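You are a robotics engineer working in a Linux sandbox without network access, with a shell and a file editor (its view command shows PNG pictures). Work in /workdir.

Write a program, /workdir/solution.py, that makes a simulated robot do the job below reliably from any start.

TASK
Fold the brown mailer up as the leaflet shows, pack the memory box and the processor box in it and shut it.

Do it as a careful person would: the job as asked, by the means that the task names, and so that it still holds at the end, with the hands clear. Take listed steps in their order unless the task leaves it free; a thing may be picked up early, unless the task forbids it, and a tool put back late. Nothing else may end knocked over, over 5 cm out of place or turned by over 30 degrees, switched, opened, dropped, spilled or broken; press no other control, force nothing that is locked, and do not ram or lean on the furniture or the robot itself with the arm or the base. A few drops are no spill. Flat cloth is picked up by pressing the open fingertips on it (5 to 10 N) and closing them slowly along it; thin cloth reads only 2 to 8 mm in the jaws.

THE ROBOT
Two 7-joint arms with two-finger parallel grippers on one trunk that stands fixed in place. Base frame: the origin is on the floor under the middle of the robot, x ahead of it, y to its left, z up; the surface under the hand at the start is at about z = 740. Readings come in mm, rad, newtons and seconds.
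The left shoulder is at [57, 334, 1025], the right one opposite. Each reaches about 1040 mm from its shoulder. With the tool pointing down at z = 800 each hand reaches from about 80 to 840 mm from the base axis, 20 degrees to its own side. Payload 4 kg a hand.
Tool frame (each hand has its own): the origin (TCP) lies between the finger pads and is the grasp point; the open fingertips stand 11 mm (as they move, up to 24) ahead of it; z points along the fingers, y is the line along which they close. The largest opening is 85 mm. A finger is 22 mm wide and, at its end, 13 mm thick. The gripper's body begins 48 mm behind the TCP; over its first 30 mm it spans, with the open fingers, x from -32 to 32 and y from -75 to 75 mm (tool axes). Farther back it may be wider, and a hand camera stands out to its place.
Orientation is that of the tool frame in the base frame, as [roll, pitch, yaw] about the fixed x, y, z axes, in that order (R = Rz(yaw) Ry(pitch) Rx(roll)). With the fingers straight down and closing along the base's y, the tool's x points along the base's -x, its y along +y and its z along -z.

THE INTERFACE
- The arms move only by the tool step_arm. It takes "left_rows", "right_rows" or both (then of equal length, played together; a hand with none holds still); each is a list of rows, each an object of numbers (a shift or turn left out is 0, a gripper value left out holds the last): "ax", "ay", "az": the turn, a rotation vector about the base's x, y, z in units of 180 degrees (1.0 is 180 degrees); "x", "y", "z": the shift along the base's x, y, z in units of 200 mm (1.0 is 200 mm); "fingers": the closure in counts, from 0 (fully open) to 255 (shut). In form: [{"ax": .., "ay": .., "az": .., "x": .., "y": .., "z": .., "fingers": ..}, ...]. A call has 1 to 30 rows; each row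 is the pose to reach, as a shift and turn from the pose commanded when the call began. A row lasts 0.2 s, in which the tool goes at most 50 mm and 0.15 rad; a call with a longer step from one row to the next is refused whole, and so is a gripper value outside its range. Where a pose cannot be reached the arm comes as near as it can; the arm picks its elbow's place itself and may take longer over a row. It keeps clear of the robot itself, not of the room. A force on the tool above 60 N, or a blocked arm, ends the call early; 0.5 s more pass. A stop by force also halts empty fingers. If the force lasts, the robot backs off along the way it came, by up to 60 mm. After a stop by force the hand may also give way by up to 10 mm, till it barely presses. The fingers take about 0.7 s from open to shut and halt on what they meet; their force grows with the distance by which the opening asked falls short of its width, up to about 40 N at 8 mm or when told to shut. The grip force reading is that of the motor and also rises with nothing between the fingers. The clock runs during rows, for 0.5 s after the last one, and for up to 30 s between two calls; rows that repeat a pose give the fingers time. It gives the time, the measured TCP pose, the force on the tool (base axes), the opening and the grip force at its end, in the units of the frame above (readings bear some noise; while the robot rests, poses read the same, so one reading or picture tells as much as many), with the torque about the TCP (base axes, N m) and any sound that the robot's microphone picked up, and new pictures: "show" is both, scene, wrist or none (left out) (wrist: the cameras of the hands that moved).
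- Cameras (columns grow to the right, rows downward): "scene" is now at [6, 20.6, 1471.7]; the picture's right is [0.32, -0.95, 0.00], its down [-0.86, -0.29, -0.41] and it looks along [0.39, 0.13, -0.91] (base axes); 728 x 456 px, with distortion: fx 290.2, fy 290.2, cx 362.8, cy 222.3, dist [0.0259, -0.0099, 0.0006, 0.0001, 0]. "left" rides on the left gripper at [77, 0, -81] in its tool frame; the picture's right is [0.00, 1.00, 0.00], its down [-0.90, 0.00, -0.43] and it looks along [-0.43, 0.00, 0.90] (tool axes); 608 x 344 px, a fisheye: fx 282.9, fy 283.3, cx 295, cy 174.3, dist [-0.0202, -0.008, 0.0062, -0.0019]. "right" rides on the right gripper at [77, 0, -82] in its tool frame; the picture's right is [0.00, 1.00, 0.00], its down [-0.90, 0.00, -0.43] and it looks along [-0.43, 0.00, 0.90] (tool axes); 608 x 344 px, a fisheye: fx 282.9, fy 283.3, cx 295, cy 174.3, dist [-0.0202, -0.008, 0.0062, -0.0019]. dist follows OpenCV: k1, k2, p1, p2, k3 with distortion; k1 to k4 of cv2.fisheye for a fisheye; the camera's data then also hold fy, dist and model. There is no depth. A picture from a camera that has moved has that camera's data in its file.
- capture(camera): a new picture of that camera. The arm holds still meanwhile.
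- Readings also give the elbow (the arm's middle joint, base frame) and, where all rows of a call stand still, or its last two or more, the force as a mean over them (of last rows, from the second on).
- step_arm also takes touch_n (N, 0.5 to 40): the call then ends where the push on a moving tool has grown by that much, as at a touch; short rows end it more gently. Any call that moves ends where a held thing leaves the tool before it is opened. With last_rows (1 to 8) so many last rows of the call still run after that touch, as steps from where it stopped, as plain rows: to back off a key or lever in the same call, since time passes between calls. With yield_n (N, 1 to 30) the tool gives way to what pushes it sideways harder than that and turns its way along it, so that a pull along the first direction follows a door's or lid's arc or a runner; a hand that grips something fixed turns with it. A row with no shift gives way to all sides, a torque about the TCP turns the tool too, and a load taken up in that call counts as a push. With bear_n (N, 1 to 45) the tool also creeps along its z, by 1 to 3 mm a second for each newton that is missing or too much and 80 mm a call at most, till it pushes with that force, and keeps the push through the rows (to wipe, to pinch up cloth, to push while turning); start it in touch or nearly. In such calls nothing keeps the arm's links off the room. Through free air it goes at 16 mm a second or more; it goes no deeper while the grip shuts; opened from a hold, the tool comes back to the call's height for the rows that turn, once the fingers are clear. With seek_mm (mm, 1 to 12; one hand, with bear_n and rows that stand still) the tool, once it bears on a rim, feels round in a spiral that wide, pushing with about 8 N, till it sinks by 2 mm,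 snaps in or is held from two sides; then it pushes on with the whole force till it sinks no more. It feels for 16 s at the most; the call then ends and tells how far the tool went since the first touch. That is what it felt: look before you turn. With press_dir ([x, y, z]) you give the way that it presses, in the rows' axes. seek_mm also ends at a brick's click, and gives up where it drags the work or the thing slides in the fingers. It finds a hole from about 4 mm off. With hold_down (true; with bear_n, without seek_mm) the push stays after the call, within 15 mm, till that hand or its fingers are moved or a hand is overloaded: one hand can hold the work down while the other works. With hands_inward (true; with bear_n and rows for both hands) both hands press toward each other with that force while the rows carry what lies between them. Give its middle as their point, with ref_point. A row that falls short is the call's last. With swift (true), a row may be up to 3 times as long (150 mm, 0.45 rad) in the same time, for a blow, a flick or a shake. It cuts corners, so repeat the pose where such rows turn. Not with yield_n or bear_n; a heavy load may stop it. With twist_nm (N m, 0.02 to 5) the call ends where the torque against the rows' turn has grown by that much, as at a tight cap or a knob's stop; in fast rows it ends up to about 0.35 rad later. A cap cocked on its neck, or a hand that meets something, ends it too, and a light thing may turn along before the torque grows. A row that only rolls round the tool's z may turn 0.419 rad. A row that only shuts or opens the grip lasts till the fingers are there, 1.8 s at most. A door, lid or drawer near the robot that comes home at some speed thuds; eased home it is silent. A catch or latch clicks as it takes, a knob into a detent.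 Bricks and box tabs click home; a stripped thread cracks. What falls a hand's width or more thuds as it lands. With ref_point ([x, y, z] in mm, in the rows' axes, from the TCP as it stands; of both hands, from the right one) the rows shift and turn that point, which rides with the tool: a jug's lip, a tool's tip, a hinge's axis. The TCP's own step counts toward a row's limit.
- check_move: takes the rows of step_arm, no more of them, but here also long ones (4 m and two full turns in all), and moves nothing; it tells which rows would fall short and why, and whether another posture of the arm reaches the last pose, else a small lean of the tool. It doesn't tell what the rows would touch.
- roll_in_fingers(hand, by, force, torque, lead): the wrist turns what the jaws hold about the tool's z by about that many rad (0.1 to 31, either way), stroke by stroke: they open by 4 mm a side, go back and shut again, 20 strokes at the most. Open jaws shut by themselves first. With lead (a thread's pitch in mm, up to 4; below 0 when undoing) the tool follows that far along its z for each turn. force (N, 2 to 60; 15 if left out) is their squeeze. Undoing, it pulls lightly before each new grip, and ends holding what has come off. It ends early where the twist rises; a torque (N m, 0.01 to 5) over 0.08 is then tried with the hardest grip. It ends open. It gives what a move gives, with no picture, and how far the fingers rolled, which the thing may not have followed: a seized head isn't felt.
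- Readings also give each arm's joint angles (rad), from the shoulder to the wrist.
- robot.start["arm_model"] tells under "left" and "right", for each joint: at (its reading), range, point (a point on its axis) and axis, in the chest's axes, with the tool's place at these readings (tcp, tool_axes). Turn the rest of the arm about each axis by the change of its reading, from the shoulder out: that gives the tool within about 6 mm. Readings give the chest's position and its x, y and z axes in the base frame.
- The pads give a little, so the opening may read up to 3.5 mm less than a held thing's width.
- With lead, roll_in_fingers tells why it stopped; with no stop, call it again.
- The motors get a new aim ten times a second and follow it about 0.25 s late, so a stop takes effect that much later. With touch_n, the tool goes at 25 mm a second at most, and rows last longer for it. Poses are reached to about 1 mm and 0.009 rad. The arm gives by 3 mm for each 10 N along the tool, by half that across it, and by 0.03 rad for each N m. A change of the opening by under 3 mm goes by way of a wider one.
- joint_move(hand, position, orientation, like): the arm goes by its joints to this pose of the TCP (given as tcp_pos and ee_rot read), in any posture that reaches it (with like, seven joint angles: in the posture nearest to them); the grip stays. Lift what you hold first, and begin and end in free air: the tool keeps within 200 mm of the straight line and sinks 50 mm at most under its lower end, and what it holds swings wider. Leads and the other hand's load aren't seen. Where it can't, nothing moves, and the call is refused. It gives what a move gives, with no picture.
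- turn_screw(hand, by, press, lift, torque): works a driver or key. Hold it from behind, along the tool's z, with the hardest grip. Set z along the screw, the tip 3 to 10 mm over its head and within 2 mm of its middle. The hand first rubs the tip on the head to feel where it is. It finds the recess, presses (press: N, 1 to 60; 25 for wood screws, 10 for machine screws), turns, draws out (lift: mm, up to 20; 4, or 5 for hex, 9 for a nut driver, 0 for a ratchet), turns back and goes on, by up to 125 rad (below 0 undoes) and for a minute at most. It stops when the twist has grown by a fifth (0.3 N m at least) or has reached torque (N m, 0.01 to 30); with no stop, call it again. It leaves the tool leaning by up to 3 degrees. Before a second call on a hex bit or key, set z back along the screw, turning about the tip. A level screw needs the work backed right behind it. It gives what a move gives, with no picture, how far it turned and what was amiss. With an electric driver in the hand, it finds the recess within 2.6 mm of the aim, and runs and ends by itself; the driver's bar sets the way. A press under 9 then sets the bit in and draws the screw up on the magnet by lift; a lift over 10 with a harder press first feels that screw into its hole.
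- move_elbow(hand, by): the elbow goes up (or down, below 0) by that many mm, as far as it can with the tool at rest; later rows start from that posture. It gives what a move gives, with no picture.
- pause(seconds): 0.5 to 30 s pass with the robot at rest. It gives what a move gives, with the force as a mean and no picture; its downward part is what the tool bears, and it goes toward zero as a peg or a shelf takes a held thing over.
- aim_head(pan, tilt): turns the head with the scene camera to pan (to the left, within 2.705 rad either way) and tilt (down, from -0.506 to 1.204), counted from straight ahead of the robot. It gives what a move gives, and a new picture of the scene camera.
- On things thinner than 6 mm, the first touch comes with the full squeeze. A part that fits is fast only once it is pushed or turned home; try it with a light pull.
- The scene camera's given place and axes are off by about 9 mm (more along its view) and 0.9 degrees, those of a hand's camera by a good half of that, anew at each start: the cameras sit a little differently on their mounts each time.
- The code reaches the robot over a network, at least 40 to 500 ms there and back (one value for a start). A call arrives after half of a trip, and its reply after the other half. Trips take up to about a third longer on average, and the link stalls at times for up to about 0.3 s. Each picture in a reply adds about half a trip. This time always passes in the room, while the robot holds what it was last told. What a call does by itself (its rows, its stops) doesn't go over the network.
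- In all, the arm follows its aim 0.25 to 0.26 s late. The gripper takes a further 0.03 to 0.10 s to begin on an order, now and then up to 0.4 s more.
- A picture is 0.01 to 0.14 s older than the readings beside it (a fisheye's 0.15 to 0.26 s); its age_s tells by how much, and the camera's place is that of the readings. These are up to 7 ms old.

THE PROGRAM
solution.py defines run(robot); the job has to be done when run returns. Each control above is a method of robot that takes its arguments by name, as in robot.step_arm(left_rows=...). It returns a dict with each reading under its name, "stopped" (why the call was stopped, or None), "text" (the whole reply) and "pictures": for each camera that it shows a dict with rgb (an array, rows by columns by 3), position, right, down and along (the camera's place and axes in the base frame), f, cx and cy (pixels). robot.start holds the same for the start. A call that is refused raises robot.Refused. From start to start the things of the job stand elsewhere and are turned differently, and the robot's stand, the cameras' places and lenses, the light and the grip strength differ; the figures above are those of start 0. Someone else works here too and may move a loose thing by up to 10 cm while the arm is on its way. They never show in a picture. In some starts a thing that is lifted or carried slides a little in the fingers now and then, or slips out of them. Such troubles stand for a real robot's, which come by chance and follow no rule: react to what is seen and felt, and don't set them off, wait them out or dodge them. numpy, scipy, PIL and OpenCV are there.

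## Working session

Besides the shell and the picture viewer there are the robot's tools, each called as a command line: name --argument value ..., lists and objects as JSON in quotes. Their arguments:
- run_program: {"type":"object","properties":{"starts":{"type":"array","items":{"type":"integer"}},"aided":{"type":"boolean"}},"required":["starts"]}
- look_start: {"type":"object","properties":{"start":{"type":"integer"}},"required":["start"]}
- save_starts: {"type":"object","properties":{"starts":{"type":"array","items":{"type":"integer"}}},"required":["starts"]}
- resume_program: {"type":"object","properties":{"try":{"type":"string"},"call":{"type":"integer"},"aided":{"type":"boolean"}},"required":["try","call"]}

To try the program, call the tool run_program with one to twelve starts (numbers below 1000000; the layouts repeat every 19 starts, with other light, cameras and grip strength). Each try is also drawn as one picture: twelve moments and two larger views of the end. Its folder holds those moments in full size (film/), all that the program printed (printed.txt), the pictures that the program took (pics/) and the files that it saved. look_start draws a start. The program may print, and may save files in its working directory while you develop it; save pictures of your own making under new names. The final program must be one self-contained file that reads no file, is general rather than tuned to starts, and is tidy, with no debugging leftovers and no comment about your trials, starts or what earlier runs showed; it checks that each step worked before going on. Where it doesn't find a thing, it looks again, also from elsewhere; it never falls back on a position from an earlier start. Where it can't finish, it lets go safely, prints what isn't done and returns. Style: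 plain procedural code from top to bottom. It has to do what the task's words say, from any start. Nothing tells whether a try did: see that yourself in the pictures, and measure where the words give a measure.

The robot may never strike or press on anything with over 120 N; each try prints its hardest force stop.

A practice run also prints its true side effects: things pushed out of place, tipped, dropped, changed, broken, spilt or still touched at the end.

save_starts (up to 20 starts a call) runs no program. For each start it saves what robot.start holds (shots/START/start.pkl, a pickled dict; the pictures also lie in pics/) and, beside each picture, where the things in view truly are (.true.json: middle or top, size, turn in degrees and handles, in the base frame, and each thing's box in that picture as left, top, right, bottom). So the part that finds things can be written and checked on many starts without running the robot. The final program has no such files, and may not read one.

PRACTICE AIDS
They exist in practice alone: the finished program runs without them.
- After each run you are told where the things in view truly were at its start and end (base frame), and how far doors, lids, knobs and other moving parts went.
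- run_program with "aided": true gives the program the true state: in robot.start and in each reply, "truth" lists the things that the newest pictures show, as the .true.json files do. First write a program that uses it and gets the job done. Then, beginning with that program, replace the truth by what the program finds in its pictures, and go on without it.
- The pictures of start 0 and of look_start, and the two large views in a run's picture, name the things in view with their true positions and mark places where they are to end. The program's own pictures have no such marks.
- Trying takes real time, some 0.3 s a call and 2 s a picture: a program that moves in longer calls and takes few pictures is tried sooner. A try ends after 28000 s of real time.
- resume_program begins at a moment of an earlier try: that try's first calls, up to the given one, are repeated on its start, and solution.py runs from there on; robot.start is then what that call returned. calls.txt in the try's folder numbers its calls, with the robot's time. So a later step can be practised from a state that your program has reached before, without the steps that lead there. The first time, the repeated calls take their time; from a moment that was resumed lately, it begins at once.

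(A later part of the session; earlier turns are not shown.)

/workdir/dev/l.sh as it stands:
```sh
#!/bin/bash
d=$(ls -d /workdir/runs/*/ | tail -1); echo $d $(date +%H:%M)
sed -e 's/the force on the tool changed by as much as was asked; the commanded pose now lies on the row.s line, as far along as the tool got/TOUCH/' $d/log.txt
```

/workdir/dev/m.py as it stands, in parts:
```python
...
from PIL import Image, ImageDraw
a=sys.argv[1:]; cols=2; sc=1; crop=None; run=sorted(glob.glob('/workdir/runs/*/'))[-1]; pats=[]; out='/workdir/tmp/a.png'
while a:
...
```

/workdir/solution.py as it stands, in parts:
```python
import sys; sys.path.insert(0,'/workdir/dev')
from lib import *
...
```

run_program --starts '[18]' --aided true

```text
start 18: the program ran to its end; ended at 148 s after 55 calls; force stops 0; side effects: mailer is still touched; mailer back is still touched; picture: runs/015_start18/film.png
truly, at the start (base frame, mm): brown mailer middle [567.0, -51.0, 741.0], turned -25.0 degrees; memory box middle [432.0, 186.0, 748.0], turned 150.0 degrees; brown mailer inside top [569.0, -48.0, 742.0], turned -25.0 degrees; processor box middle [430.0, 279.0, 748.0], turned -81.0 degrees; brown mailer front wall middle [534.0, -123.0, 741.0], turned to 0.0 degrees (shut 90.0, open 0.0); brown mailer left front ear middle [439.0, -78.0, 741.0], turned to -0.0 degrees (shut 90.0, open 0.0); brown mailer left outer wall middle [463.0, -4.0, 741.0], turned to -0.0 degrees (shut 90.0, open 0.0); brown mailer right front ear middle [631.0, -165.0, 741.0], turned to -0.0 degrees (shut 90.0, open 0.0); brown mailer left lid wing middle [543.0, 133.0, 741.0], turned to 0.0 degrees (shut 90.0, open 0.0); brown mailer back wall middle [600.0, 21.0, 741.0],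 turned to -0.0 degrees (shut 90.0, open 0.0); brown mailer right outer wall middle [671.0, -98.0, 741.0], turned to -0.0 degrees (shut 90.0, open 0.0); key switch middle [539.0, 424.0, 756.0], turned -90.0 degrees; brown mailer left wall top middle [436.0, 9.0, 741.0], turned to -0.0 degrees (shut 90.0, open 0.0); key switch middle [495.0, 424.0, 756.0], turned -90.0 degrees; key switch middle [451.0, 424.0, 756.0], turned -90.0 degrees; brown mailer left back ear middle [503.0, 63.0, 741.0], turned to 0.0 degrees (shut 90.0, open 0.0)
truly, at the end (base frame, mm): brown mailer middle [573.0, -53.0, 741.0], turned -24.0 degrees; memory box middle [432.0, 186.0, 748.0], turned 150.0 degrees; brown mailer inside top [575.0, -50.0, 742.0], turned -24.0 degrees; processor box middle [430.0, 279.0, 748.0], turned -81.0 degrees; brown mailer back wall middle [605.0, 19.0, 741.0], turned to 0.1 degrees (shut 90.0, open 0.0); brown mailer front wall middle [551.0, -104.0, 768.0], turned to 80.8 degrees (shut 90.0, open 0.0); brown mailer right front ear middle [646.0, -149.0, 767.0], turned to -8.5 degrees (shut 90.0, open 0.0); brown mailer right back ear middle [701.0, -25.0, 741.0], turned to 0.2 degrees (shut 90.0, open 0.0); brown mailer lid middle [636.0, 90.0, 741.0], turned to 0.1 degrees (shut 90.0, open 0.0); brown mailer right outer wall middle [677.0, -99.0, 741.0], turned to 0.0 degrees (shut 90.0, open 0.0); brown mailer left back ear middle [507.0, 60.0, 741.0], turned to 0.1 degrees (shut 90.0, open 0.0); brown mailer left outer wall middle [468.0, -8.0, 741.0], turned to 0.0 degrees (shut 90.0, open 0.0); brown mailer left front ear middle [453.0, -65.0, 767.0], turned to -8.5 degrees (shut 90.0, open 0.0); brown mailer right lid wing middle [726.0, 52.0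, 741.0], turned to 0.0 degrees (shut 90.0, open 0.0); brown mailer right wall top middle [705.0, -111.0, 741.0], turned to -0.0 degrees (shut 90.0, open 0.0); brown mailer left lid wing middle [546.0, 131.0, 741.0], turned to -0.0 degrees (shut 90.0, open 0.0)
truly, parts that move: brown mailer front wall turns from 90 (shut) to 0 (open) degrees: 0 at the start, -0.1 to 148.3 on the way, 80.8 at the end; brown mailer left front ear turns from 90 (shut) to 0 (open) degrees: -0 at the start, -23.9 to -0 on the way, -8.5 at the end; brown mailer left outer wall turns from 90 (shut) to 0 (open) degrees: -0 at the start, -0 to 0.3 on the way, 0 at the end; brown mailer right front ear turns from 90 (shut) to 0 (open) degrees: -0 at the start, -23.9 to -0 on the way, -8.5 at the end; brown mailer left lid wing turns from 90 (shut) to 0 (open) degrees: 0 at the start, 0 to 0 on the way, -0 at the end; brown mailer back wall turns from 90 (shut) to 0 (open) degrees: -0 at the start, -0 to 14.3 on the way, 0.1 at the end; brown mailer right outer wall turns from 90 (shut) to 0 (open) degrees: -0 at the start, -0 to 0.3 on the way, 0 at the end; brown mailer left wall top turns from 90 (shut) to 0 (open) degrees: -0 at the start, -0 to -0 on the way, -0 at the end
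```

```bash
cd /workdir; dev/l.sh | grep -v ' R p' | cut -c1-70
```

```text
/workdir/runs/015_start18/ 09:17
[1] SEEN  scene: ([567.0, -51.0, 741.0], -25.0, 0) F=0 B=-0 Lfe=-0 Lbe
[4] 16.0  L p[577.3  82.  942.3] e[-0.1  0.2 -0.6] a[-0.1  0.1 -0.1] F
[5] 19.2  L p[598.2 -10.4 920.8] e[ 0.7 -1.1 -0.6] a[ 0.1 -0.1  0.1] F
[6] 20.8  L p[598.9  -8.  775.3] e[ 1.4  1.3 -0.1] a[-0.1 -0.1  0.1] F
[7] 22.5 touch L p[597.8  -8.4 767.8] e[0.3 0.9 0. ] a[ 0.1 -0.1  0.2]
[8] 24.1 hold L p[598.4  -8.6 767.5] e[0. 0. 0.] a[0. 0. 0.] F[-8.5  7
      pre tipM[  30.5 -118.     0.1] FM[ 1.8 -2.2  1.5]
      pre tipM[  30.5 -117.9    0. ] FM[-1.4 -5.7  1.3]
      pre tipM[  30.7 -117.9    0. ] FM[ 0.9 -5.9  1.6]
      pre tipM[  30.8 -117.8    0. ] FM[ 0.1 -8.5  4.2]
      6 tipM[  31.  -117.6    3.8] FM[-0.8 -4.7  0.1]
      14 tipM[  31.4 -117.    11.9] FM[-1.  -8.5  0. ]
      25 tipM[  31.5 -115.3   21.5] FM[  0.4 -11.3   0.8]
      42 tipM[  31.7 -102.9   37.8] FM[ 1.5 -6.7  2.5]
[20] SEEN  right: ([570.0, -52.0, 741.0], -24.0, 0) F=42 B=0 Lid=-0 Lf
    [-70.  40.] [-0.5  0.1 -0.5]
[23] SEEN  right: ([570.0, -52.0, 741.0], -24.0, 0) F=17 B=0 Lid=-0 Lf
    [-62.  13.] [-0.2  0.1  0. ]
    [-38.   13.4] [-0.3 -0.9 -0.1]
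    [-30.6  26.7] [ 1.  -0.7  0.4]
    [-20.   35.6] [-0.5 -1.5 -1.1]
[28] SEEN  right: ([571.0, -51.0, 752.0], -24.0, 12) F=35 B=12 Lid=-0 
    [-37.1  16. ] [-1.  -1.  -0.2]
[30] SEEN  right: ([570.0, -52.0, 745.0], -24.0, 5) F=24 B=5 Lid=-0 Lf
    [-20.   35.6] [ 0.9 -1.3 -0.7]
    [-0. 41.] [ -2.8 -11.7   3.2]
[33] SEEN  right: ([571.0, -51.0, 753.0], -24.0, 14) F=46 B=14 Lid=-0 
    [-34.6  21. ] [ 0.2 -0.8  0. ]
[35] SEEN  right: ([571.0, -52.0, 745.0], -24.0, 5) F=29 B=5 Lid=-0 Lf
    [-20.   35.6] [-0.  -2.1  0.1]
    [-0. 41.] [ -1.1 -11.1   1.6]
    [20.  35.6] [ 1.1 -1.4  0.2]
[39] SEEN  right: ([572.0, -52.0, 744.0], -24.0, 4) F=120 B=4 Lid=0 Lf
    [-0. 46.] [ 0.  -1.5  0. ]
    [-34.6  21. ] [-0.6 -0.1 -0.2]
[42] SEEN  right: ([572.0, -52.0, 741.0], -24.0, 0) F=64 B=0 Lid=0 Lfe
    [-20.   35.6] [ 0.4  0.2 -0.5]
    [-0. 41.] [-0.7 -0.7 -0.4]
    [20.  35.6] [-0.4 -2.9  0.3]
    [41.6 25. ] [-0.3 -7.1  2.4]
[47] SEEN  right: ([573.0, -53.0, 741.0], -24.0, 0) F=148 B=0 Lid=0 Lf
    [22.5 40. ] [ 0.2 -0.8  0.6]
    [-0. 46.] [ 1.2 -0.1  0.5]
    [-34.6  21. ] [ 0.1 -0.9 -0.1]
[51] SEEN  right: ([573.0, -53.0, 741.0], -24.0, 0) F=81 B=0 Lid=0 Lfe
[53] SEEN  right: ([573.0, -53.0, 741.0], -24.0, 0) F=81 B=0 Lid=0 Lfe
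[55] SEEN  right: ([573.0, -53.0, 741.0], -24.0, 0) F=81 B=0 Lid=0 Lfe
```

```bash
cd /workdir
cat > dev/cam.py <<'EOF'
import numpy as np, cv2, json, pickle
def load(png):
    c=json.load(open(png[:-4]+'.json')); c={k:(np.array(v) if isinstance(v,list) else v) for k,v in c.items()}
    c['rgb']=cv2.imread(png)[:,:,::-1].copy(); return c
def project(c,P):
    Q=(np.asarray(P,float)-c['position'])@np.c_[c['right'],c['down'],c['along']]
    x,y,z=Q[...,0],Q[...,1],Q[...,2]; k=c['dist']
    if c['model']=='fisheye':
        r=np.hypot(x,y)+1e-9; t=np.arctan2(r,z); s=t*(1+k[0]*t**2+k[1]*t**4+k[2]*t**6+k[3]*t**8)/r; a,b=x*s,y*s
    else:
        a,b=x/z,y/z; r2=a*a+b*b; s=1+k[0]*r2+k[1]*r2**2+k[4]*r2**3
        a,b=a*s+2*k[2]*a*b+k[3]*(r2+2*a*a),b*s+k[2]*(r2+2*b*b)+2*k[3]*a*b
    return np.stack([c['cx']+c['f']*a,c['cy']+c['fy']*b],-1)
def rectify(c,o,ex,ey,nx,ny):
    j,i=np.meshgrid(np.arange(nx),np.arange(ny)); P=o+j[...,None]*np.array(ex)+i[...,None]*np.array(ey)
    uv=project(c,P).astype(np.float32); return cv2.remap(c['rgb'],uv[...,0],uv[...,1],cv2.INTER_CUBIC)
EOF
python3 - <<'EOF'
import sys; sys.path.insert(0,'/workdir/dev')
from cam import *
a=np.radians(-55); eu=np.array([np.cos(a),np.sin(a),0]); ev=np.array([-np.sin(a),np.cos(a),0]); c0=np.array([383,-87,741.5])
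s=0.4
ims=[]
for f in ['runs/002_start0/pics/011_right.png','runs/002_start0/pics/000_right.png']:
    im=rectify(load(f),c0+eu*(-20 if ims else -220)+ev*270,eu*s,-ev*s,600,980)
    im=np.clip(im*1.8,0,255).astype(np.uint8)
    u0=-20 if ims else -220
    for u in range(-220,221,20):
        x=int((u-u0)/s); cv2.line(im,(x,0),(x,8),(255,255,0)); cv2.putText(im,str(u),(x-10,20),0,0.35,(255,255,0))
        for v in range(-120,261,20): cv2.circle(im,(x,int((270-v)/s)),1,(0,255,255),-1)
    for v in range(-120,261,20): cv2.putText(im,str(v),(0,int((270-v)/s)+4),0,0.35,(255,255,0))
    ims.append(im)
cv2.imwrite('tmp/a.png',np.hstack(ims)[:,:,::-1])
EOF
```

```text
(no output)
```

View /workdir/tmp/a.png

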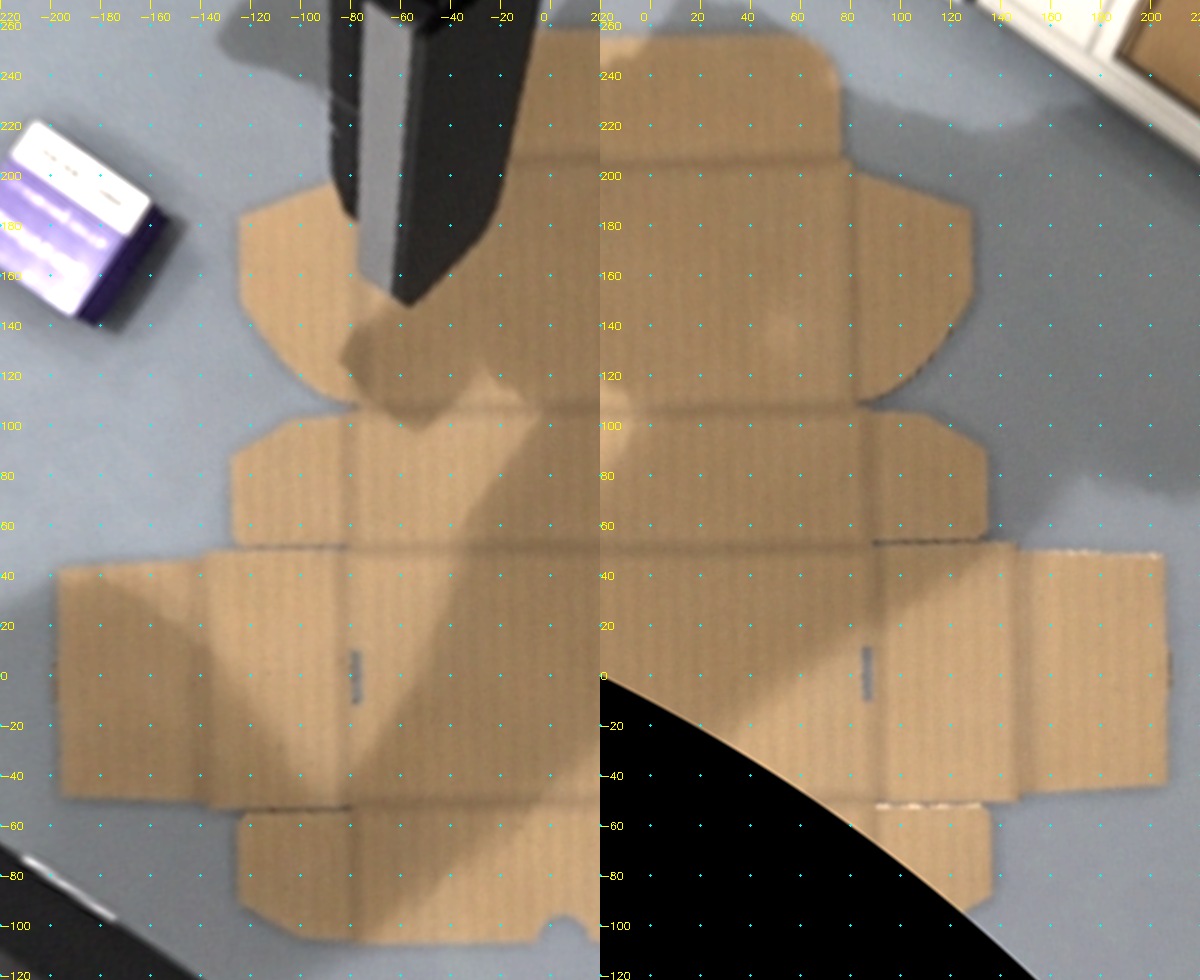

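```bash
cd /workdir; ls; cat dev/lib.py
```

```text
dev
pics
runs
shots
solution.py
start0
tmp
import numpy as np, pickle, time
from scipy.spatial.transform import Rotation as Rot
np.set_printoptions(precision=1,suppress=True,linewidth=200)
G={}
HANDS=('left','right')
LOG=None
def log(*a):
    print(*a,file=G['log'],flush=True)
def A(*a): return np.array(a,float)
def unit(v): v=np.array(v,float); return v/np.linalg.norm(v)
def rv(v): return Rot.from_rotvec(v).as_matrix()
def rot(axis,deg): return rv(unit(axis)*np.radians(deg))
def Rx(d): return rot([1,0,0],d)
def Ry(d): return rot([0,1,0],d)
def Rz(d): return rot([0,0,1],d)
def frame(z,x):
    z=unit(z); x=np.array(x,float); x=unit(x-z*(x@z))
    return np.c_[x,np.cross(z,x),z]
DOWN=frame([0,0,-1],[-1,0,0])
def pose(h,r=None):
    r=r or G['r']
    return np.array(r[h+'_tcp_pos'],float), Rot.from_euler('xyz',r[h+'_ee_rot']).as_matrix()
def force(h): return np.array(G['r'][h+'_contact_force'],float)
def init(robot):
    G['robot']=robot; G['r']=robot.start; G['log']=open('log.txt','w'); G['n']=0
    if 'left_tcp_pos' not in G['r']: G['r']=robot.pause(seconds=0.5); G['n']+=1
    G['cmd']={h:pose(h) for h in HANDS}
    G['T']={}
    note(robot.start)
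def note(r):
    for t in r.get('truth') or []: G['T'][t['name']]=t
def extra(r):
    keep=[l for l in r['text'].split('\n') if not l.startswith(('time:','left_','right_','chest','head pan','left joints','right joints','stops so far'))]
    return ' | '.join(keep)
def report(tag,hands):
    r=G['r']; s=f"[{G['n']}] {r['time']:.1f} {tag}"
    for h in hands:
        p,R=pose(h); pc,Rc=G['cmd'][h]
        s+=f" {h[0].upper()} p{p} e{p-pc} a{np.degrees(Rot.from_matrix(R@Rc.T).as_rotvec())} F{force(h)} g{r[h+'_finger_gap']}"
    log(s,extra(r))
    with open('joints.txt','a') as f: print(G['n'],*[x for h in HANDS for x in list(r[h+'_tcp_pos'])+list(r[h+'_ee_rot'])+list(r[h+'_joint angles'])+list(r[h+'_elbow'])],file=f)
FWD=frame([0,0,-1],[1,0,0])
def split(h,R):
    z=R[:,2]; ax=np.cross([0,0,-1],z); s=np.linalg.norm(ax)
    t=ax/s*np.arctan2(s,-z[2]) if s>1e-9 else np.zeros(3)
    x=rv(t).T@R[:,0]; mid=55 if h=='right' else -55
    return t,(np.degrees(np.arctan2(x[1],x[0]))-mid+180)%360-180+mid
def interp(a,b,mm=45,rad=0.14,n=None,h=None):
    d=b[0]-a[0]; w=Rot.from_matrix(b[1]@a[1].T).as_rotvec()
    if h and np.linalg.norm(w)>0.3:
        (t0,y0),(t1,y1)=split(h,a[1]),split(h,b[1])
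        n=n or int(max(np.linalg.norm(d)/mm,np.hypot(np.linalg.norm(t1-t0),np.radians(y1-y0))*1.15/rad))+1
        while True:
            out=[(a[0]+d*k/n,rv(t0+(t1-t0)*k/n)@Rz(y0+(y1-y0)*k/n)@FWD) for k in range(0,n+1)]
            if max(Rot.from_matrix(q[1]@r[1].T).magnitude() for q,r in zip(out,out[1:]))<0.148: return out[1:]
            n+=1
    n=n or int(max(np.linalg.norm(d)/mm,np.linalg.norm(w)/rad))+1
    return [(a[0]+d*k/n,rv(w*k/n)@a[1]) for k in range(1,n+1)]
def play(paths,fingers=None,tag='',**opt):
    """paths: hand -> list of (p,R[,fingers])"""
    n=max(len(v) for v in paths.values())
    paths={h:list(v)+[v[-1]]*(n-len(v)) for h,v in paths.items()}
    i=0
    while i<n:
        m=min(30,n-i)
        for h,v in paths.items():
            for k in range(m):
                if Rot.from_matrix(v[i+k][1]@G['cmd'][h][1].T).magnitude()>2.9: m=k; break
        kw={}
        for h,v in paths.items():
            p0,R0=G['cmd'][h]; rows=[]
            for q in v[i:i+m]:
                d=(q[0]-p0)/200; w=Rot.from_matrix(q[1]@R0.T).as_rotvec()/np.pi
                row=dict(x=d[0],y=d[1],z=d[2],ax=w[0],ay=w[1],az=w[2])
                if len(q)>2 and q[2] is not None: row['fingers']=q[2]
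                elif fingers is not None: row['fingers']=fingers
                rows.append({k:float(x) for k,x in row.items()})
            kw[h+'_rows']=rows
        r=G['robot'].step_arm(**kw,**opt); G['r']=r; G['n']+=1; note(r)
        for h,v in paths.items():
            pts=[G['cmd'][h]]+[q[:2] for q in v[i:i+m]]
            G['cmd'][h]=pts[-1]
            if r['stopped'] and "on the row's line" in r['text']:
                p=pose(h)[0]; best=None
                for a,b in zip(pts,pts[1:]):
                    d=b[0]-a[0]; t=np.clip((p-a[0])@d/max(d@d,1e-9),0,1); q=a[0]+t*d; e=np.linalg.norm(q-p)
                    if best is None or e<best[0]: best=(e,q,rv(t*Rot.from_matrix(b[1]@a[1].T).as_rotvec())@a[1])
                G['cmd'][h]=best[1:]
            elif r['stopped'] or 'bear_n' in opt: G['cmd'][h]=pose(h)
        report(tag,paths)
        if 'out of reach' in r['text'] or 'kept clear' in r['text']:
            if not G.get('lax'): raise RuntimeError('reach: '+extra(r))
            for h in paths: G['cmd'][h]=pose(h)
        if r['stopped']: break
        i+=m
    return r
def go(h,p,R=None,mm=45,rad=0.14,hold=0,**kw):
    a=G['cmd'][h]; b=(np.array(p,float),a[1] if R is None else R)
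    return play({h:interp(a,b,mm,rad,h=h)+[b]*hold},**kw)
def via(h,pts,mm=45,rad=0.14,hold=0,**kw):
    a=G['cmd'][h]; path=[]
    for q in pts:
        b=(np.array(q[0],float),a[1] if q[1] is None else q[1]); f=q[2] if len(q)>2 else None
        path+=[x+(f,) for x in interp(a,b,mm,rad,h=h)]; a=b
    return play({h:path+[path[-1]]*hold},**kw)
def rel(h,d,**kw): return go(h,G['cmd'][h][0]+np.array(d,float),**kw)
def grip(h,f,n=1): return play({h:[G['cmd'][h]]*n},fingers=f,tag='grip')
def pause(s=0.5,hands=HANDS):
    G['r']=G['robot'].pause(seconds=s); G['n']+=1; report('pause',hands)
SHORT={'front wall':'F','back wall':'B','lid':'Lid','tuck flap':'Tk'}
for s in ('left','right'):
    for k,v in {'front ear':'fe','back ear':'be','outer wall':'ow','wall top':'wt','inner wall':'iw','lid wing':'wg'}.items(): SHORT[s+' '+k]=s[0].upper()+v
def snap(cam='scene',tag=''):
    r=G['robot'].capture(camera=cam); G['n']+=1; note(r); state(r,tag+' '+cam)
    return r['pictures'][cam]
def state(r,tag):
    T={t['name']:t for t in r.get('truth') or []}
    m=T.get('brown mailer')
    log(f"[{G['n']}] SEEN {tag}:",(m['centre'],m['yaw'],m['tilt']) if m else '',' '.join(f"{v}={T['brown mailer '+k]['now']:.0f}" for k,v in SHORT.items() if 'brown mailer '+k in T))
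def mailer():
    m=G['T']['brown mailer']; return A(m['centre'][0],m['centre'][1],740),Rz(m['yaw'])
TIP=23.9
def W(u,v,w):
    o,R=G['M']; return o+R@A(u,v,w)
def D(u,v,w): return G['M'][1]@A(u,v,w)
def tcp(tip,R,off=(0,0,TIP)): return np.array(tip,float)-R@np.array(off,float)
def remail():
    snap('scene'); G['M']=mailer()
def FM(h): return G['M'][1].T@force(h)
def tipM(h,off=(0,0,TIP)):
    p,R=pose(h); return G['M'][1].T@(p+R@np.array(off,float)-G['M'][0])
def brief(h,tag=''):
    log(f"      {tag} tipM{tipM(h)} FM{FM(h)}")

def now(k): return G['T']['brown mailer '+k]['now']
def hold(h,u,v,R,N=25):
    go(h,tcp(W(u,v,14),R),R,fingers=255)
    rel(h,[0,0,-20],mm=3,touch_n=3,tag='touch')
    play({h:[G['cmd'][h]]*4},bear_n=N,hold_down=True,press_dir=[0,0,-1],tag='hold')
def unhold(h,up=40):
    rel(h,[0,0,up],mm=12,hold=2); G['cmd'][h]=(pose(h)[0],G['cmd'][h][1])
def edge_lift(h,edge,n,L,top,R,off=11,Fn=8):
    """edge: (u,v) of the edge; n: inward direction in mailer axes"""
    n=A(n[0],n[1],0); t=np.cross([0,0,1],n); e=A(edge[0],edge[1],0)
    go(h,tcp(W(*(e-n*(off+5)+A(0,0,8))),R),R,fingers=255,hold=1)
    rel(h,[0,0,-14],mm=2,touch_n=2,tag='table')
    rel(h,D(*n*12),mm=1,touch_n=3,tag='edge')
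    for k in range(5):
        F=FM(h)
        if abs(-F@n-Fn)<2: break
        rel(h,D(*(t*(F@t)*0.3+n*np.clip((Fn+F@n)*0.3,-2,2))),mm=0.7,hold=3); brief(h,'pre')
    prev=0
    for al in top:
        p0=G['cmd'][h][0]; F=FM(h); Fr=-(F@n)*np.cos(np.radians(prev))+F[2]*np.sin(np.radians(prev))
        c=t*(F@t)*0.3+(n*np.cos(np.radians(prev))-A(0,0,np.sin(np.radians(prev))))*np.clip((Fn-Fr)*0.2,-1,1)
        path=[(p0+D(*(c*(k+1)/8+n*L*(np.cos(np.radians(prev))-np.cos(np.radians(x)))+A(0,0,L*(np.sin(np.radians(x))-np.sin(np.radians(prev)))))),R) for k,x in enumerate(np.linspace(prev,al,9)[1:])]
        play({h:path+[path[-1]]*3}); brief(h,al); prev=al
```

```bash
cd /workdir; cat solution.py; cat dev/m.py dev/cam.py dev/l.sh; ls runs; ls shots/8 shots/8/pics; cat shots/8/pics/*scene*.true.json | head -80
```

```text
import sys; sys.path.insert(0,'/workdir/dev')
from lib import *
def run(robot):
    init(robot)
    snap('scene'); G['M']=mailer()
    h='right'; U=30
    R=frame([0,0,-1],D(0,-1,0))
    Rl=frame(D(0.0,-0.5,-1),D(0,1,0))
    go(h,tcp(W(U,-160,160),R),R,fingers=255)
    go('left',tcp(W(U-20,40,160),Rl),Rl,fingers=255)
    hold('left',U-20,40,Rl)
    edge_lift(h,(U,-106.3),(0,1),55,(6,14,25,42),R); snap('right')
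    R=frame(D(0,0.6,-1),D(0,-1,0))
    def at(v,z): return tcp(W(U,v,z),R,(-11,0,TIP))
    def mv(v,z,s=True):
        go(h,at(-51.2+v,z),R,mm=5,hold=5); log('   ',A(v,z),FM(h))
        if s: snap('right')
    if now('front wall')<20: return
    rel(h,D(0,-20,0))
    mv(-70,40); mv(-62,13,0)
    def pol(a,r=40): return -r*np.cos(np.radians(a)),r*np.sin(np.radians(a))+1
    mv(*pol(18),0); mv(*pol(40),0); mv(*pol(60)); mv(*pol(22))
    for A_ in (90,120,150):
        for a in range(60,A_,30): mv(*pol(a),0)
        mv(*pol(A_,40 if A_<140 else 48))
        for a in range(A_-30,60,-30): mv(*pol(a,45),0)
        mv(*pol(30))
    pause(10); snap('right')
    pause(20); snap('right')
#!/usr/bin/env python3
"""montage: m.py [run] [-c cols] [-s scale] [-crop l,t,r,b] patterns..."""
import sys,glob,os
from PIL import Image, ImageDraw
a=sys.argv[1:]; cols=2; sc=1; crop=None; run=sorted(glob.glob('/workdir/runs/*/'))[-1]; pats=[]; out='/workdir/tmp/a.png'
while a:
    x=a.pop(0)
    if x=='-c': cols=int(a.pop(0))
    elif x=='-s': sc=float(a.pop(0))
    elif x=='-o': out='/workdir/tmp/'+a.pop(0)+'.png'
    elif x=='-r': run=glob.glob('/workdir/runs/*'+a.pop(0)+'_*/')[0]
    elif x=='-crop': crop=tuple(int(v) for v in a.pop(0).split(','))
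    else: pats.append(x)
fs=[]
for p in pats: fs+=sorted(glob.glob(run+'pics/*'+p+'*.png')) if '/' not in p else sorted(glob.glob(run+p+'*.png'))
fs=[f for f in fs if '/000_' not in f]
ims=[]
for f in fs:
    im=Image.open(f).convert('RGB')
    if crop: im=im.crop(crop)
    im=im.resize((int(im.width*sc),int(im.height*sc)),Image.LANCZOS); ImageDraw.Draw(im).text((3,3),os.path.basename(f),fill=(255,255,0)); ims.append(im)
w=max(i.width for i in ims); h=max(i.height for i in ims); cols=min(cols,len(ims))
M=Image.new('RGB',(w*cols,h*((len(ims)+cols-1)//cols)))
for k,i in enumerate(ims): M.paste(i,((k%cols)*w,(k//cols)*h))
M.save(out); print([os.path.basename(f) for f in fs],M.size)
import numpy as np, cv2, json, pickle
def load(png):
    c=json.load(open(png[:-4]+'.json')); c={k:(np.array(v) if isinstance(v,list) else v) for k,v in c.items()}
    c['rgb']=cv2.imread(png)[:,:,::-1].copy(); return c
def project(c,P):
    Q=(np.asarray(P,float)-c['position'])@np.c_[c['right'],c['down'],c['along']]
    x,y,z=Q[...,0],Q[...,1],Q[...,2]; k=c['dist']
    if c['model']=='fisheye':
        r=np.hypot(x,y)+1e-9; t=np.arctan2(r,z); s=t*(1+k[0]*t**2+k[1]*t**4+k[2]*t**6+k[3]*t**8)/r; a,b=x*s,y*s
    else:
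        a,b=x/z,y/z; r2=a*a+b*b; s=1+k[0]*r2+k[1]*r2**2+k[4]*r2**3
        a,b=a*s+2*k[2]*a*b+k[3]*(r2+2*a*a),b*s+k[2]*(r2+2*b*b)+2*k[3]*a*b
    return np.stack([c['cx']+c['f']*a,c['cy']+c['fy']*b],-1)
def rectify(c,o,ex,ey,nx,ny):
    j,i=np.meshgrid(np.arange(nx),np.arange(ny)); P=o+j[...,None]*np.array(ex)+i[...,None]*np.array(ey)
    uv=project(c,P).astype(np.float32); return cv2.remap(c['rgb'],uv[...,0],uv[...,1],cv2.INTER_CUBIC)
#!/bin/bash
d=$(ls -d /workdir/runs/*/ | tail -1); echo $d $(date +%H:%M)
sed -e 's/the force on the tool changed by as much as was asked; the commanded pose now lies on the row.s line, as far along as the tool got/TOUCH/' $d/log.txt
002_start0
003_start0
004_start0
005_start0
006_start0
007_start0
008_start0
009_start0
010_start0
011_start0
012_start0
013_start0
014_start18
015_start18
shots/8:
pics
start.pkl

shots/8/pics:
000_left.json
000_left.png
000_left.true.json
000_right.json
000_right.png
000_right.true.json
000_scene.json
000_scene.png
000_scene.true.json
{"time_s": 0.0, "things": [{"name": "brown mailer", "centre": [446.0, -120.0, 741.0], "size": [171.0, 102.0, 2.0], "yaw": -99.0, "tilt": 0, "foot_top_z": [740.0, 742.0], "box": [442, 153, 525, 216]}, {"name": "memory box", "centre": [403.0, 151.0, 748.0], "size": [98.0, 44.0, 17.0], "yaw": -76.0, "tilt": 0, "foot_top_z": [740.0, 757.0], "box": [351, 155, 392, 177]}, {"name": "brown mailer inside", "top": [450.0, -121.0, 742.0], "size": [132.0, 76.0], "yaw": -99.0}, {"name": "processor box", "centre": [508.0, 126.0, 748.0], "size": [54.0, 54.0, 17.0], "yaw": -171.0, "tilt": 0, "foot_top_z": [740.0, 757.0], "box": [382, 123, 405, 146]}, {"name": "brown mailer right back ear", "centre": [506.0, -237.0, 741.0], "handles": [[499.0, -253.0, 741.0]], "moves": "turns", "axis": [-0.99, 0.16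, 0.0], "pivot": [512.0, -215.0, 741.0], "now": 0.0, "shut_open": [90.0, 0.0], "box": [524, 162, 549, 187]}, {"name": "brown mailer right outer wall", "centre": [428.0, -233.0, 741.0], "moves": "turns", "axis": [-0.99, 0.16, 0.0], "pivot": [433.0, -205.0, 741.0], "now": -0.0, "shut_open": [90.0, 0.0], "box": [511, 180, 548, 226]}, {"name": "brown mailer back wall", "centre": [524.0, -133.0, 741.0], "moves": "turns", "axis": [-0.16, -0.99, 0.0], "pivot": [497.0, -128.0, 741.0], "now": -0.0, "shut_open": [90.0, 0.0], "box": [459, 136, 531, 181]}, {"name": "brown mailer right lid wing", "centre": [587.0, -242.0, 741.0], "handles": [[594.0, -263.0, 741.0]], "moves": "turns", "axis": [-0.99, 0.16, 0.0], "pivot": [588.0, -222.0, 741.0], "now": 0.0, "shut_open": [90.0, 0.0], "box": [529, 133, 558, 162]}, {"name": "brown mailer right wall top", "centre": [423.0, -263.0, 741.0], "moves": "turns", "axis": [-0.99, 0.16, 0.0], "pivot": [424.0, -260.0, 741.0], "now": -0.0, "shut_open": [90.0, 0.0], "box": [535, 191, 549, 226]}, {"name": "brown mailer lid", "centre": [601.0, -145.0, 741.0], "moves": "turns", "axis": [-0.16, -0.99, 0.0], "pivot": [552.0, -137.0, 741.0], "now": -0.0, "shut_open": [90.0, 0.0], "box": [470, 109, 542, 162]}, {"name": "brown mailer right inner wall", "centre": [419.0, -292.0, 741.0], "handles": [[415.0, -312.0, 741.0]], "moves": "turns", "axis": [-0.99, 0.16, 0.0], "pivot": [423.0, -265.0, 741.0], "now": -0.0, "shut_open": [90.0, 0.0], "box": [537, 192, 573, 235]}, {"name": "brown mailer right front ear", "centre": [353.0, -212.0, 741.0], "handles": [[354.0, -230.0, 741.0]], "moves": "turns", "axis": [-0.99, 0.16, 0.0], "pivot": [355.0, -190.0, 741.0], "now": -0.0, "shut_open": [90.0, 0.0], "box": [502, 216, 529, 239]}, {"name": "key switch", "centre": [489.0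, 324.0, 756.0], "size": [16.0, 16.0, 19.0], "yaw": -90.0, "tilt": 0, "foot_top_z": [747.0, 765.0], "box": [315, 115, 323, 123]}, {"name": "key switch", "centre": [445.0, 324.0, 756.0], "size": [16.0, 16.0, 19.0], "yaw": -90.0, "tilt": 0, "foot_top_z": [747.0, 765.0], "box": [309, 129, 316, 137]}, {"name": "brown mailer front wall", "centre": [369.0, -108.0, 741.0], "moves": "turns", "axis": [0.16, 0.99, 0.0], "pivot": [396.0, -112.0, 741.0], "now": 0.0, "shut_open": [90.0, 0.0], "box": [434, 185, 509, 235]}, {"name": "brown mailer tuck flap", "centre": [675.0, -157.0, 741.0], "handles": [[692.0, -160.0, 741.0]], "moves": "turns", "axis": [-0.16, -0.99, 0.0], "pivot": [650.0, -153.0, 741.0], "now": -0.0, "shut_open": [90.0, 0.0], "box": [485, 98, 544, 131]}]}
```

View /workdir/start0/pics/000_scene.png

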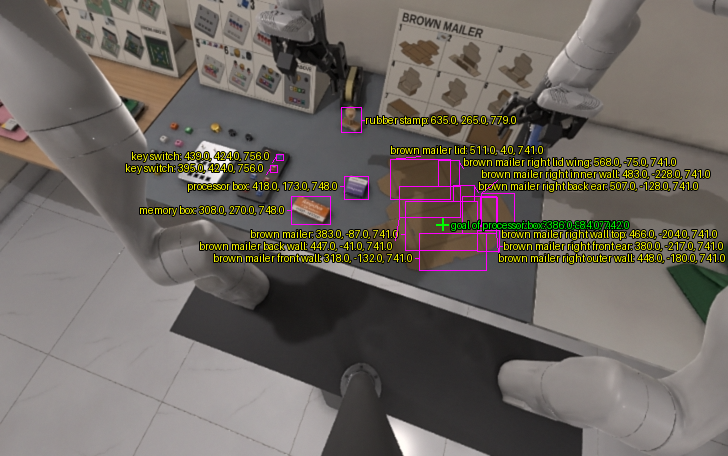

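View /workdir/shots/8/pics/000_scene.png

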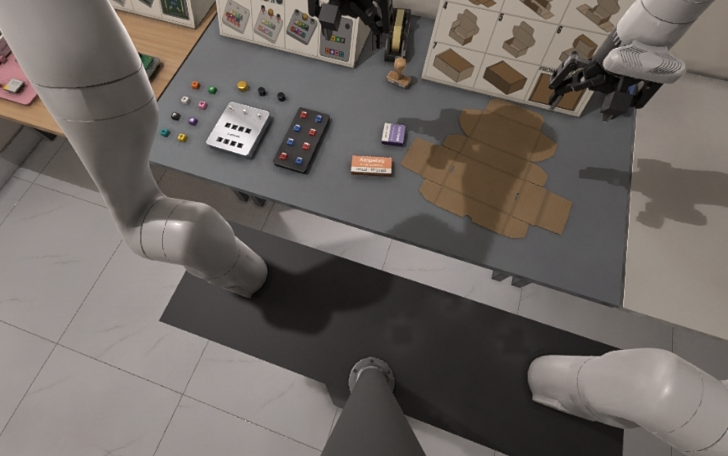

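```bash
cd /workdir; ls tmp; python3 -c "
import pickle,json
s=pickle.load(open('shots/8/start.pkl','rb'))
print(s['arm_model'])
for k,v in s.items():
    if k not in ('pictures','arm_model','text','truth'): print(k,v)
"; cat runs/*/joints.txt | wc -l
```

```text
a.png
b.png
s0_left.png
s0_right.png
s0_scene.png
sheet0.png
sheet12.png
sheet18.png
sheet6.png
{'left': {'at': [-0.14748, 0.42446, -0.58643, 1.4844, 0.23771, 1.30359, 2.6803], 'range': [[-3.05433, 3.05433], [-2.19911, 2.19911], [-3.05433, 3.05433], [0.03491, 2.53073], [-3.05433, 3.05433], [-2.04204, 2.04204], [-3.05433, 3.05433]], 'point': [[60.0, 330.0, -128.4], [59.2, 335.3, 0.0], [144.0, 354.4, 191.7], [227.3, 361.4, 384.9], [405.0, 266.2, 331.5], [496.5, 220.7, 303.6], [496.5, 220.3, 136.1]], 'axis': [[0.0, 0.0, -1.0], [-0.147, 0.9891, 0.0], [0.4074, 0.0606, 0.9112], [0.3763, 0.898, -0.2279], [0.8642, -0.4289, -0.2631], [0.4444, 0.8958, -0.0008], [0.0005, -0.0011, -1.0]], 'slides': [False, False, False, False, False, False, False], 'tcp': [496.5, 220.2, -5.9], 'tool_axes': [[-1.0, -0.0007, -0.0005], [-0.0007, 1.0, -0.0011], [0.0005, -0.0011, -1.0]]}, 'right': {'at': [-0.2721, 0.55728, -0.86219, 1.53921, 0.43738, 1.24669, 2.48605], 'range': [[-3.05433, 3.05433], [-2.19911, 2.19911], [-3.05433, 3.05433], [0.03491, 2.53073], [-3.05433, 3.05433], [-2.04204, 2.04204], [-3.05433, 3.05433]], 'point': [[60.0, -330.0, -128.4], [58.6, -335.2, 0.0], [164.0, -371.2, 178.6], [268.3, -396.0, 359.7], [422.2, -270.4, 296.1], [501.7, -209.1, 262.5], [501.8, -208.8, 95.1]], 'axis': [[0.0, 0.0, 1.0], [0.2688, 0.9632, 0.0], [-0.5094, 0.1421, -0.8487], [-0.4458, 0.8001, 0.4015], [-0.7519, -0.5781, 0.3171], [-0.6096, 0.7927, -0.0002], [-0.0012, -0.0007, 1.0]], 'slides': [False, False, False, False, False, False, False], 'tcp':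 [502.0, -208.7, -47.0], 'tool_axes': [[-1.0, 0.0001, -0.0012], [0.0001, 1.0, 0.0007], [0.0012, 0.0007, -1.0]]}}
stopped None
time 0.0
left_tcp_pos [496.5, 220.4, 1018.8]
left_ee_rot [-3.14, 0.0, -3.14]
left_contact_force [0.2, 0.7, 1.0]
left_torque [0.01, 0.0, -0.01]
left_finger_gap 85.4
left_grip_force 0.0
left_joint angles [-0.148, 0.424, -0.586, 1.484, 0.237, 1.304, 2.681]
left_elbow [227.3, 361.6, 1410.7]
right_tcp_pos [502.2, -208.4, 977.9]
right_ee_rot [-3.142, 0.002, 3.141]
right_contact_force [0.4, 0.2, 0.3]
right_torque [-0.01, -0.01, 0.0]
right_finger_gap 85.6
right_grip_force 0.0
right_joint angles [-0.272, 0.557, -0.862, 1.539, 0.438, 1.246, 2.485]
right_elbow [266.5, -394.2, 1385.3]
chest position [-0.1, -0.1, 1024.8]
chest axes [[1.0, 0.0004, 0.0], [-0.0004, 1.0, 0.0], [0.0, 0.0, 1.0]]
head pan, tilt [0.33, 1.201]
134
```

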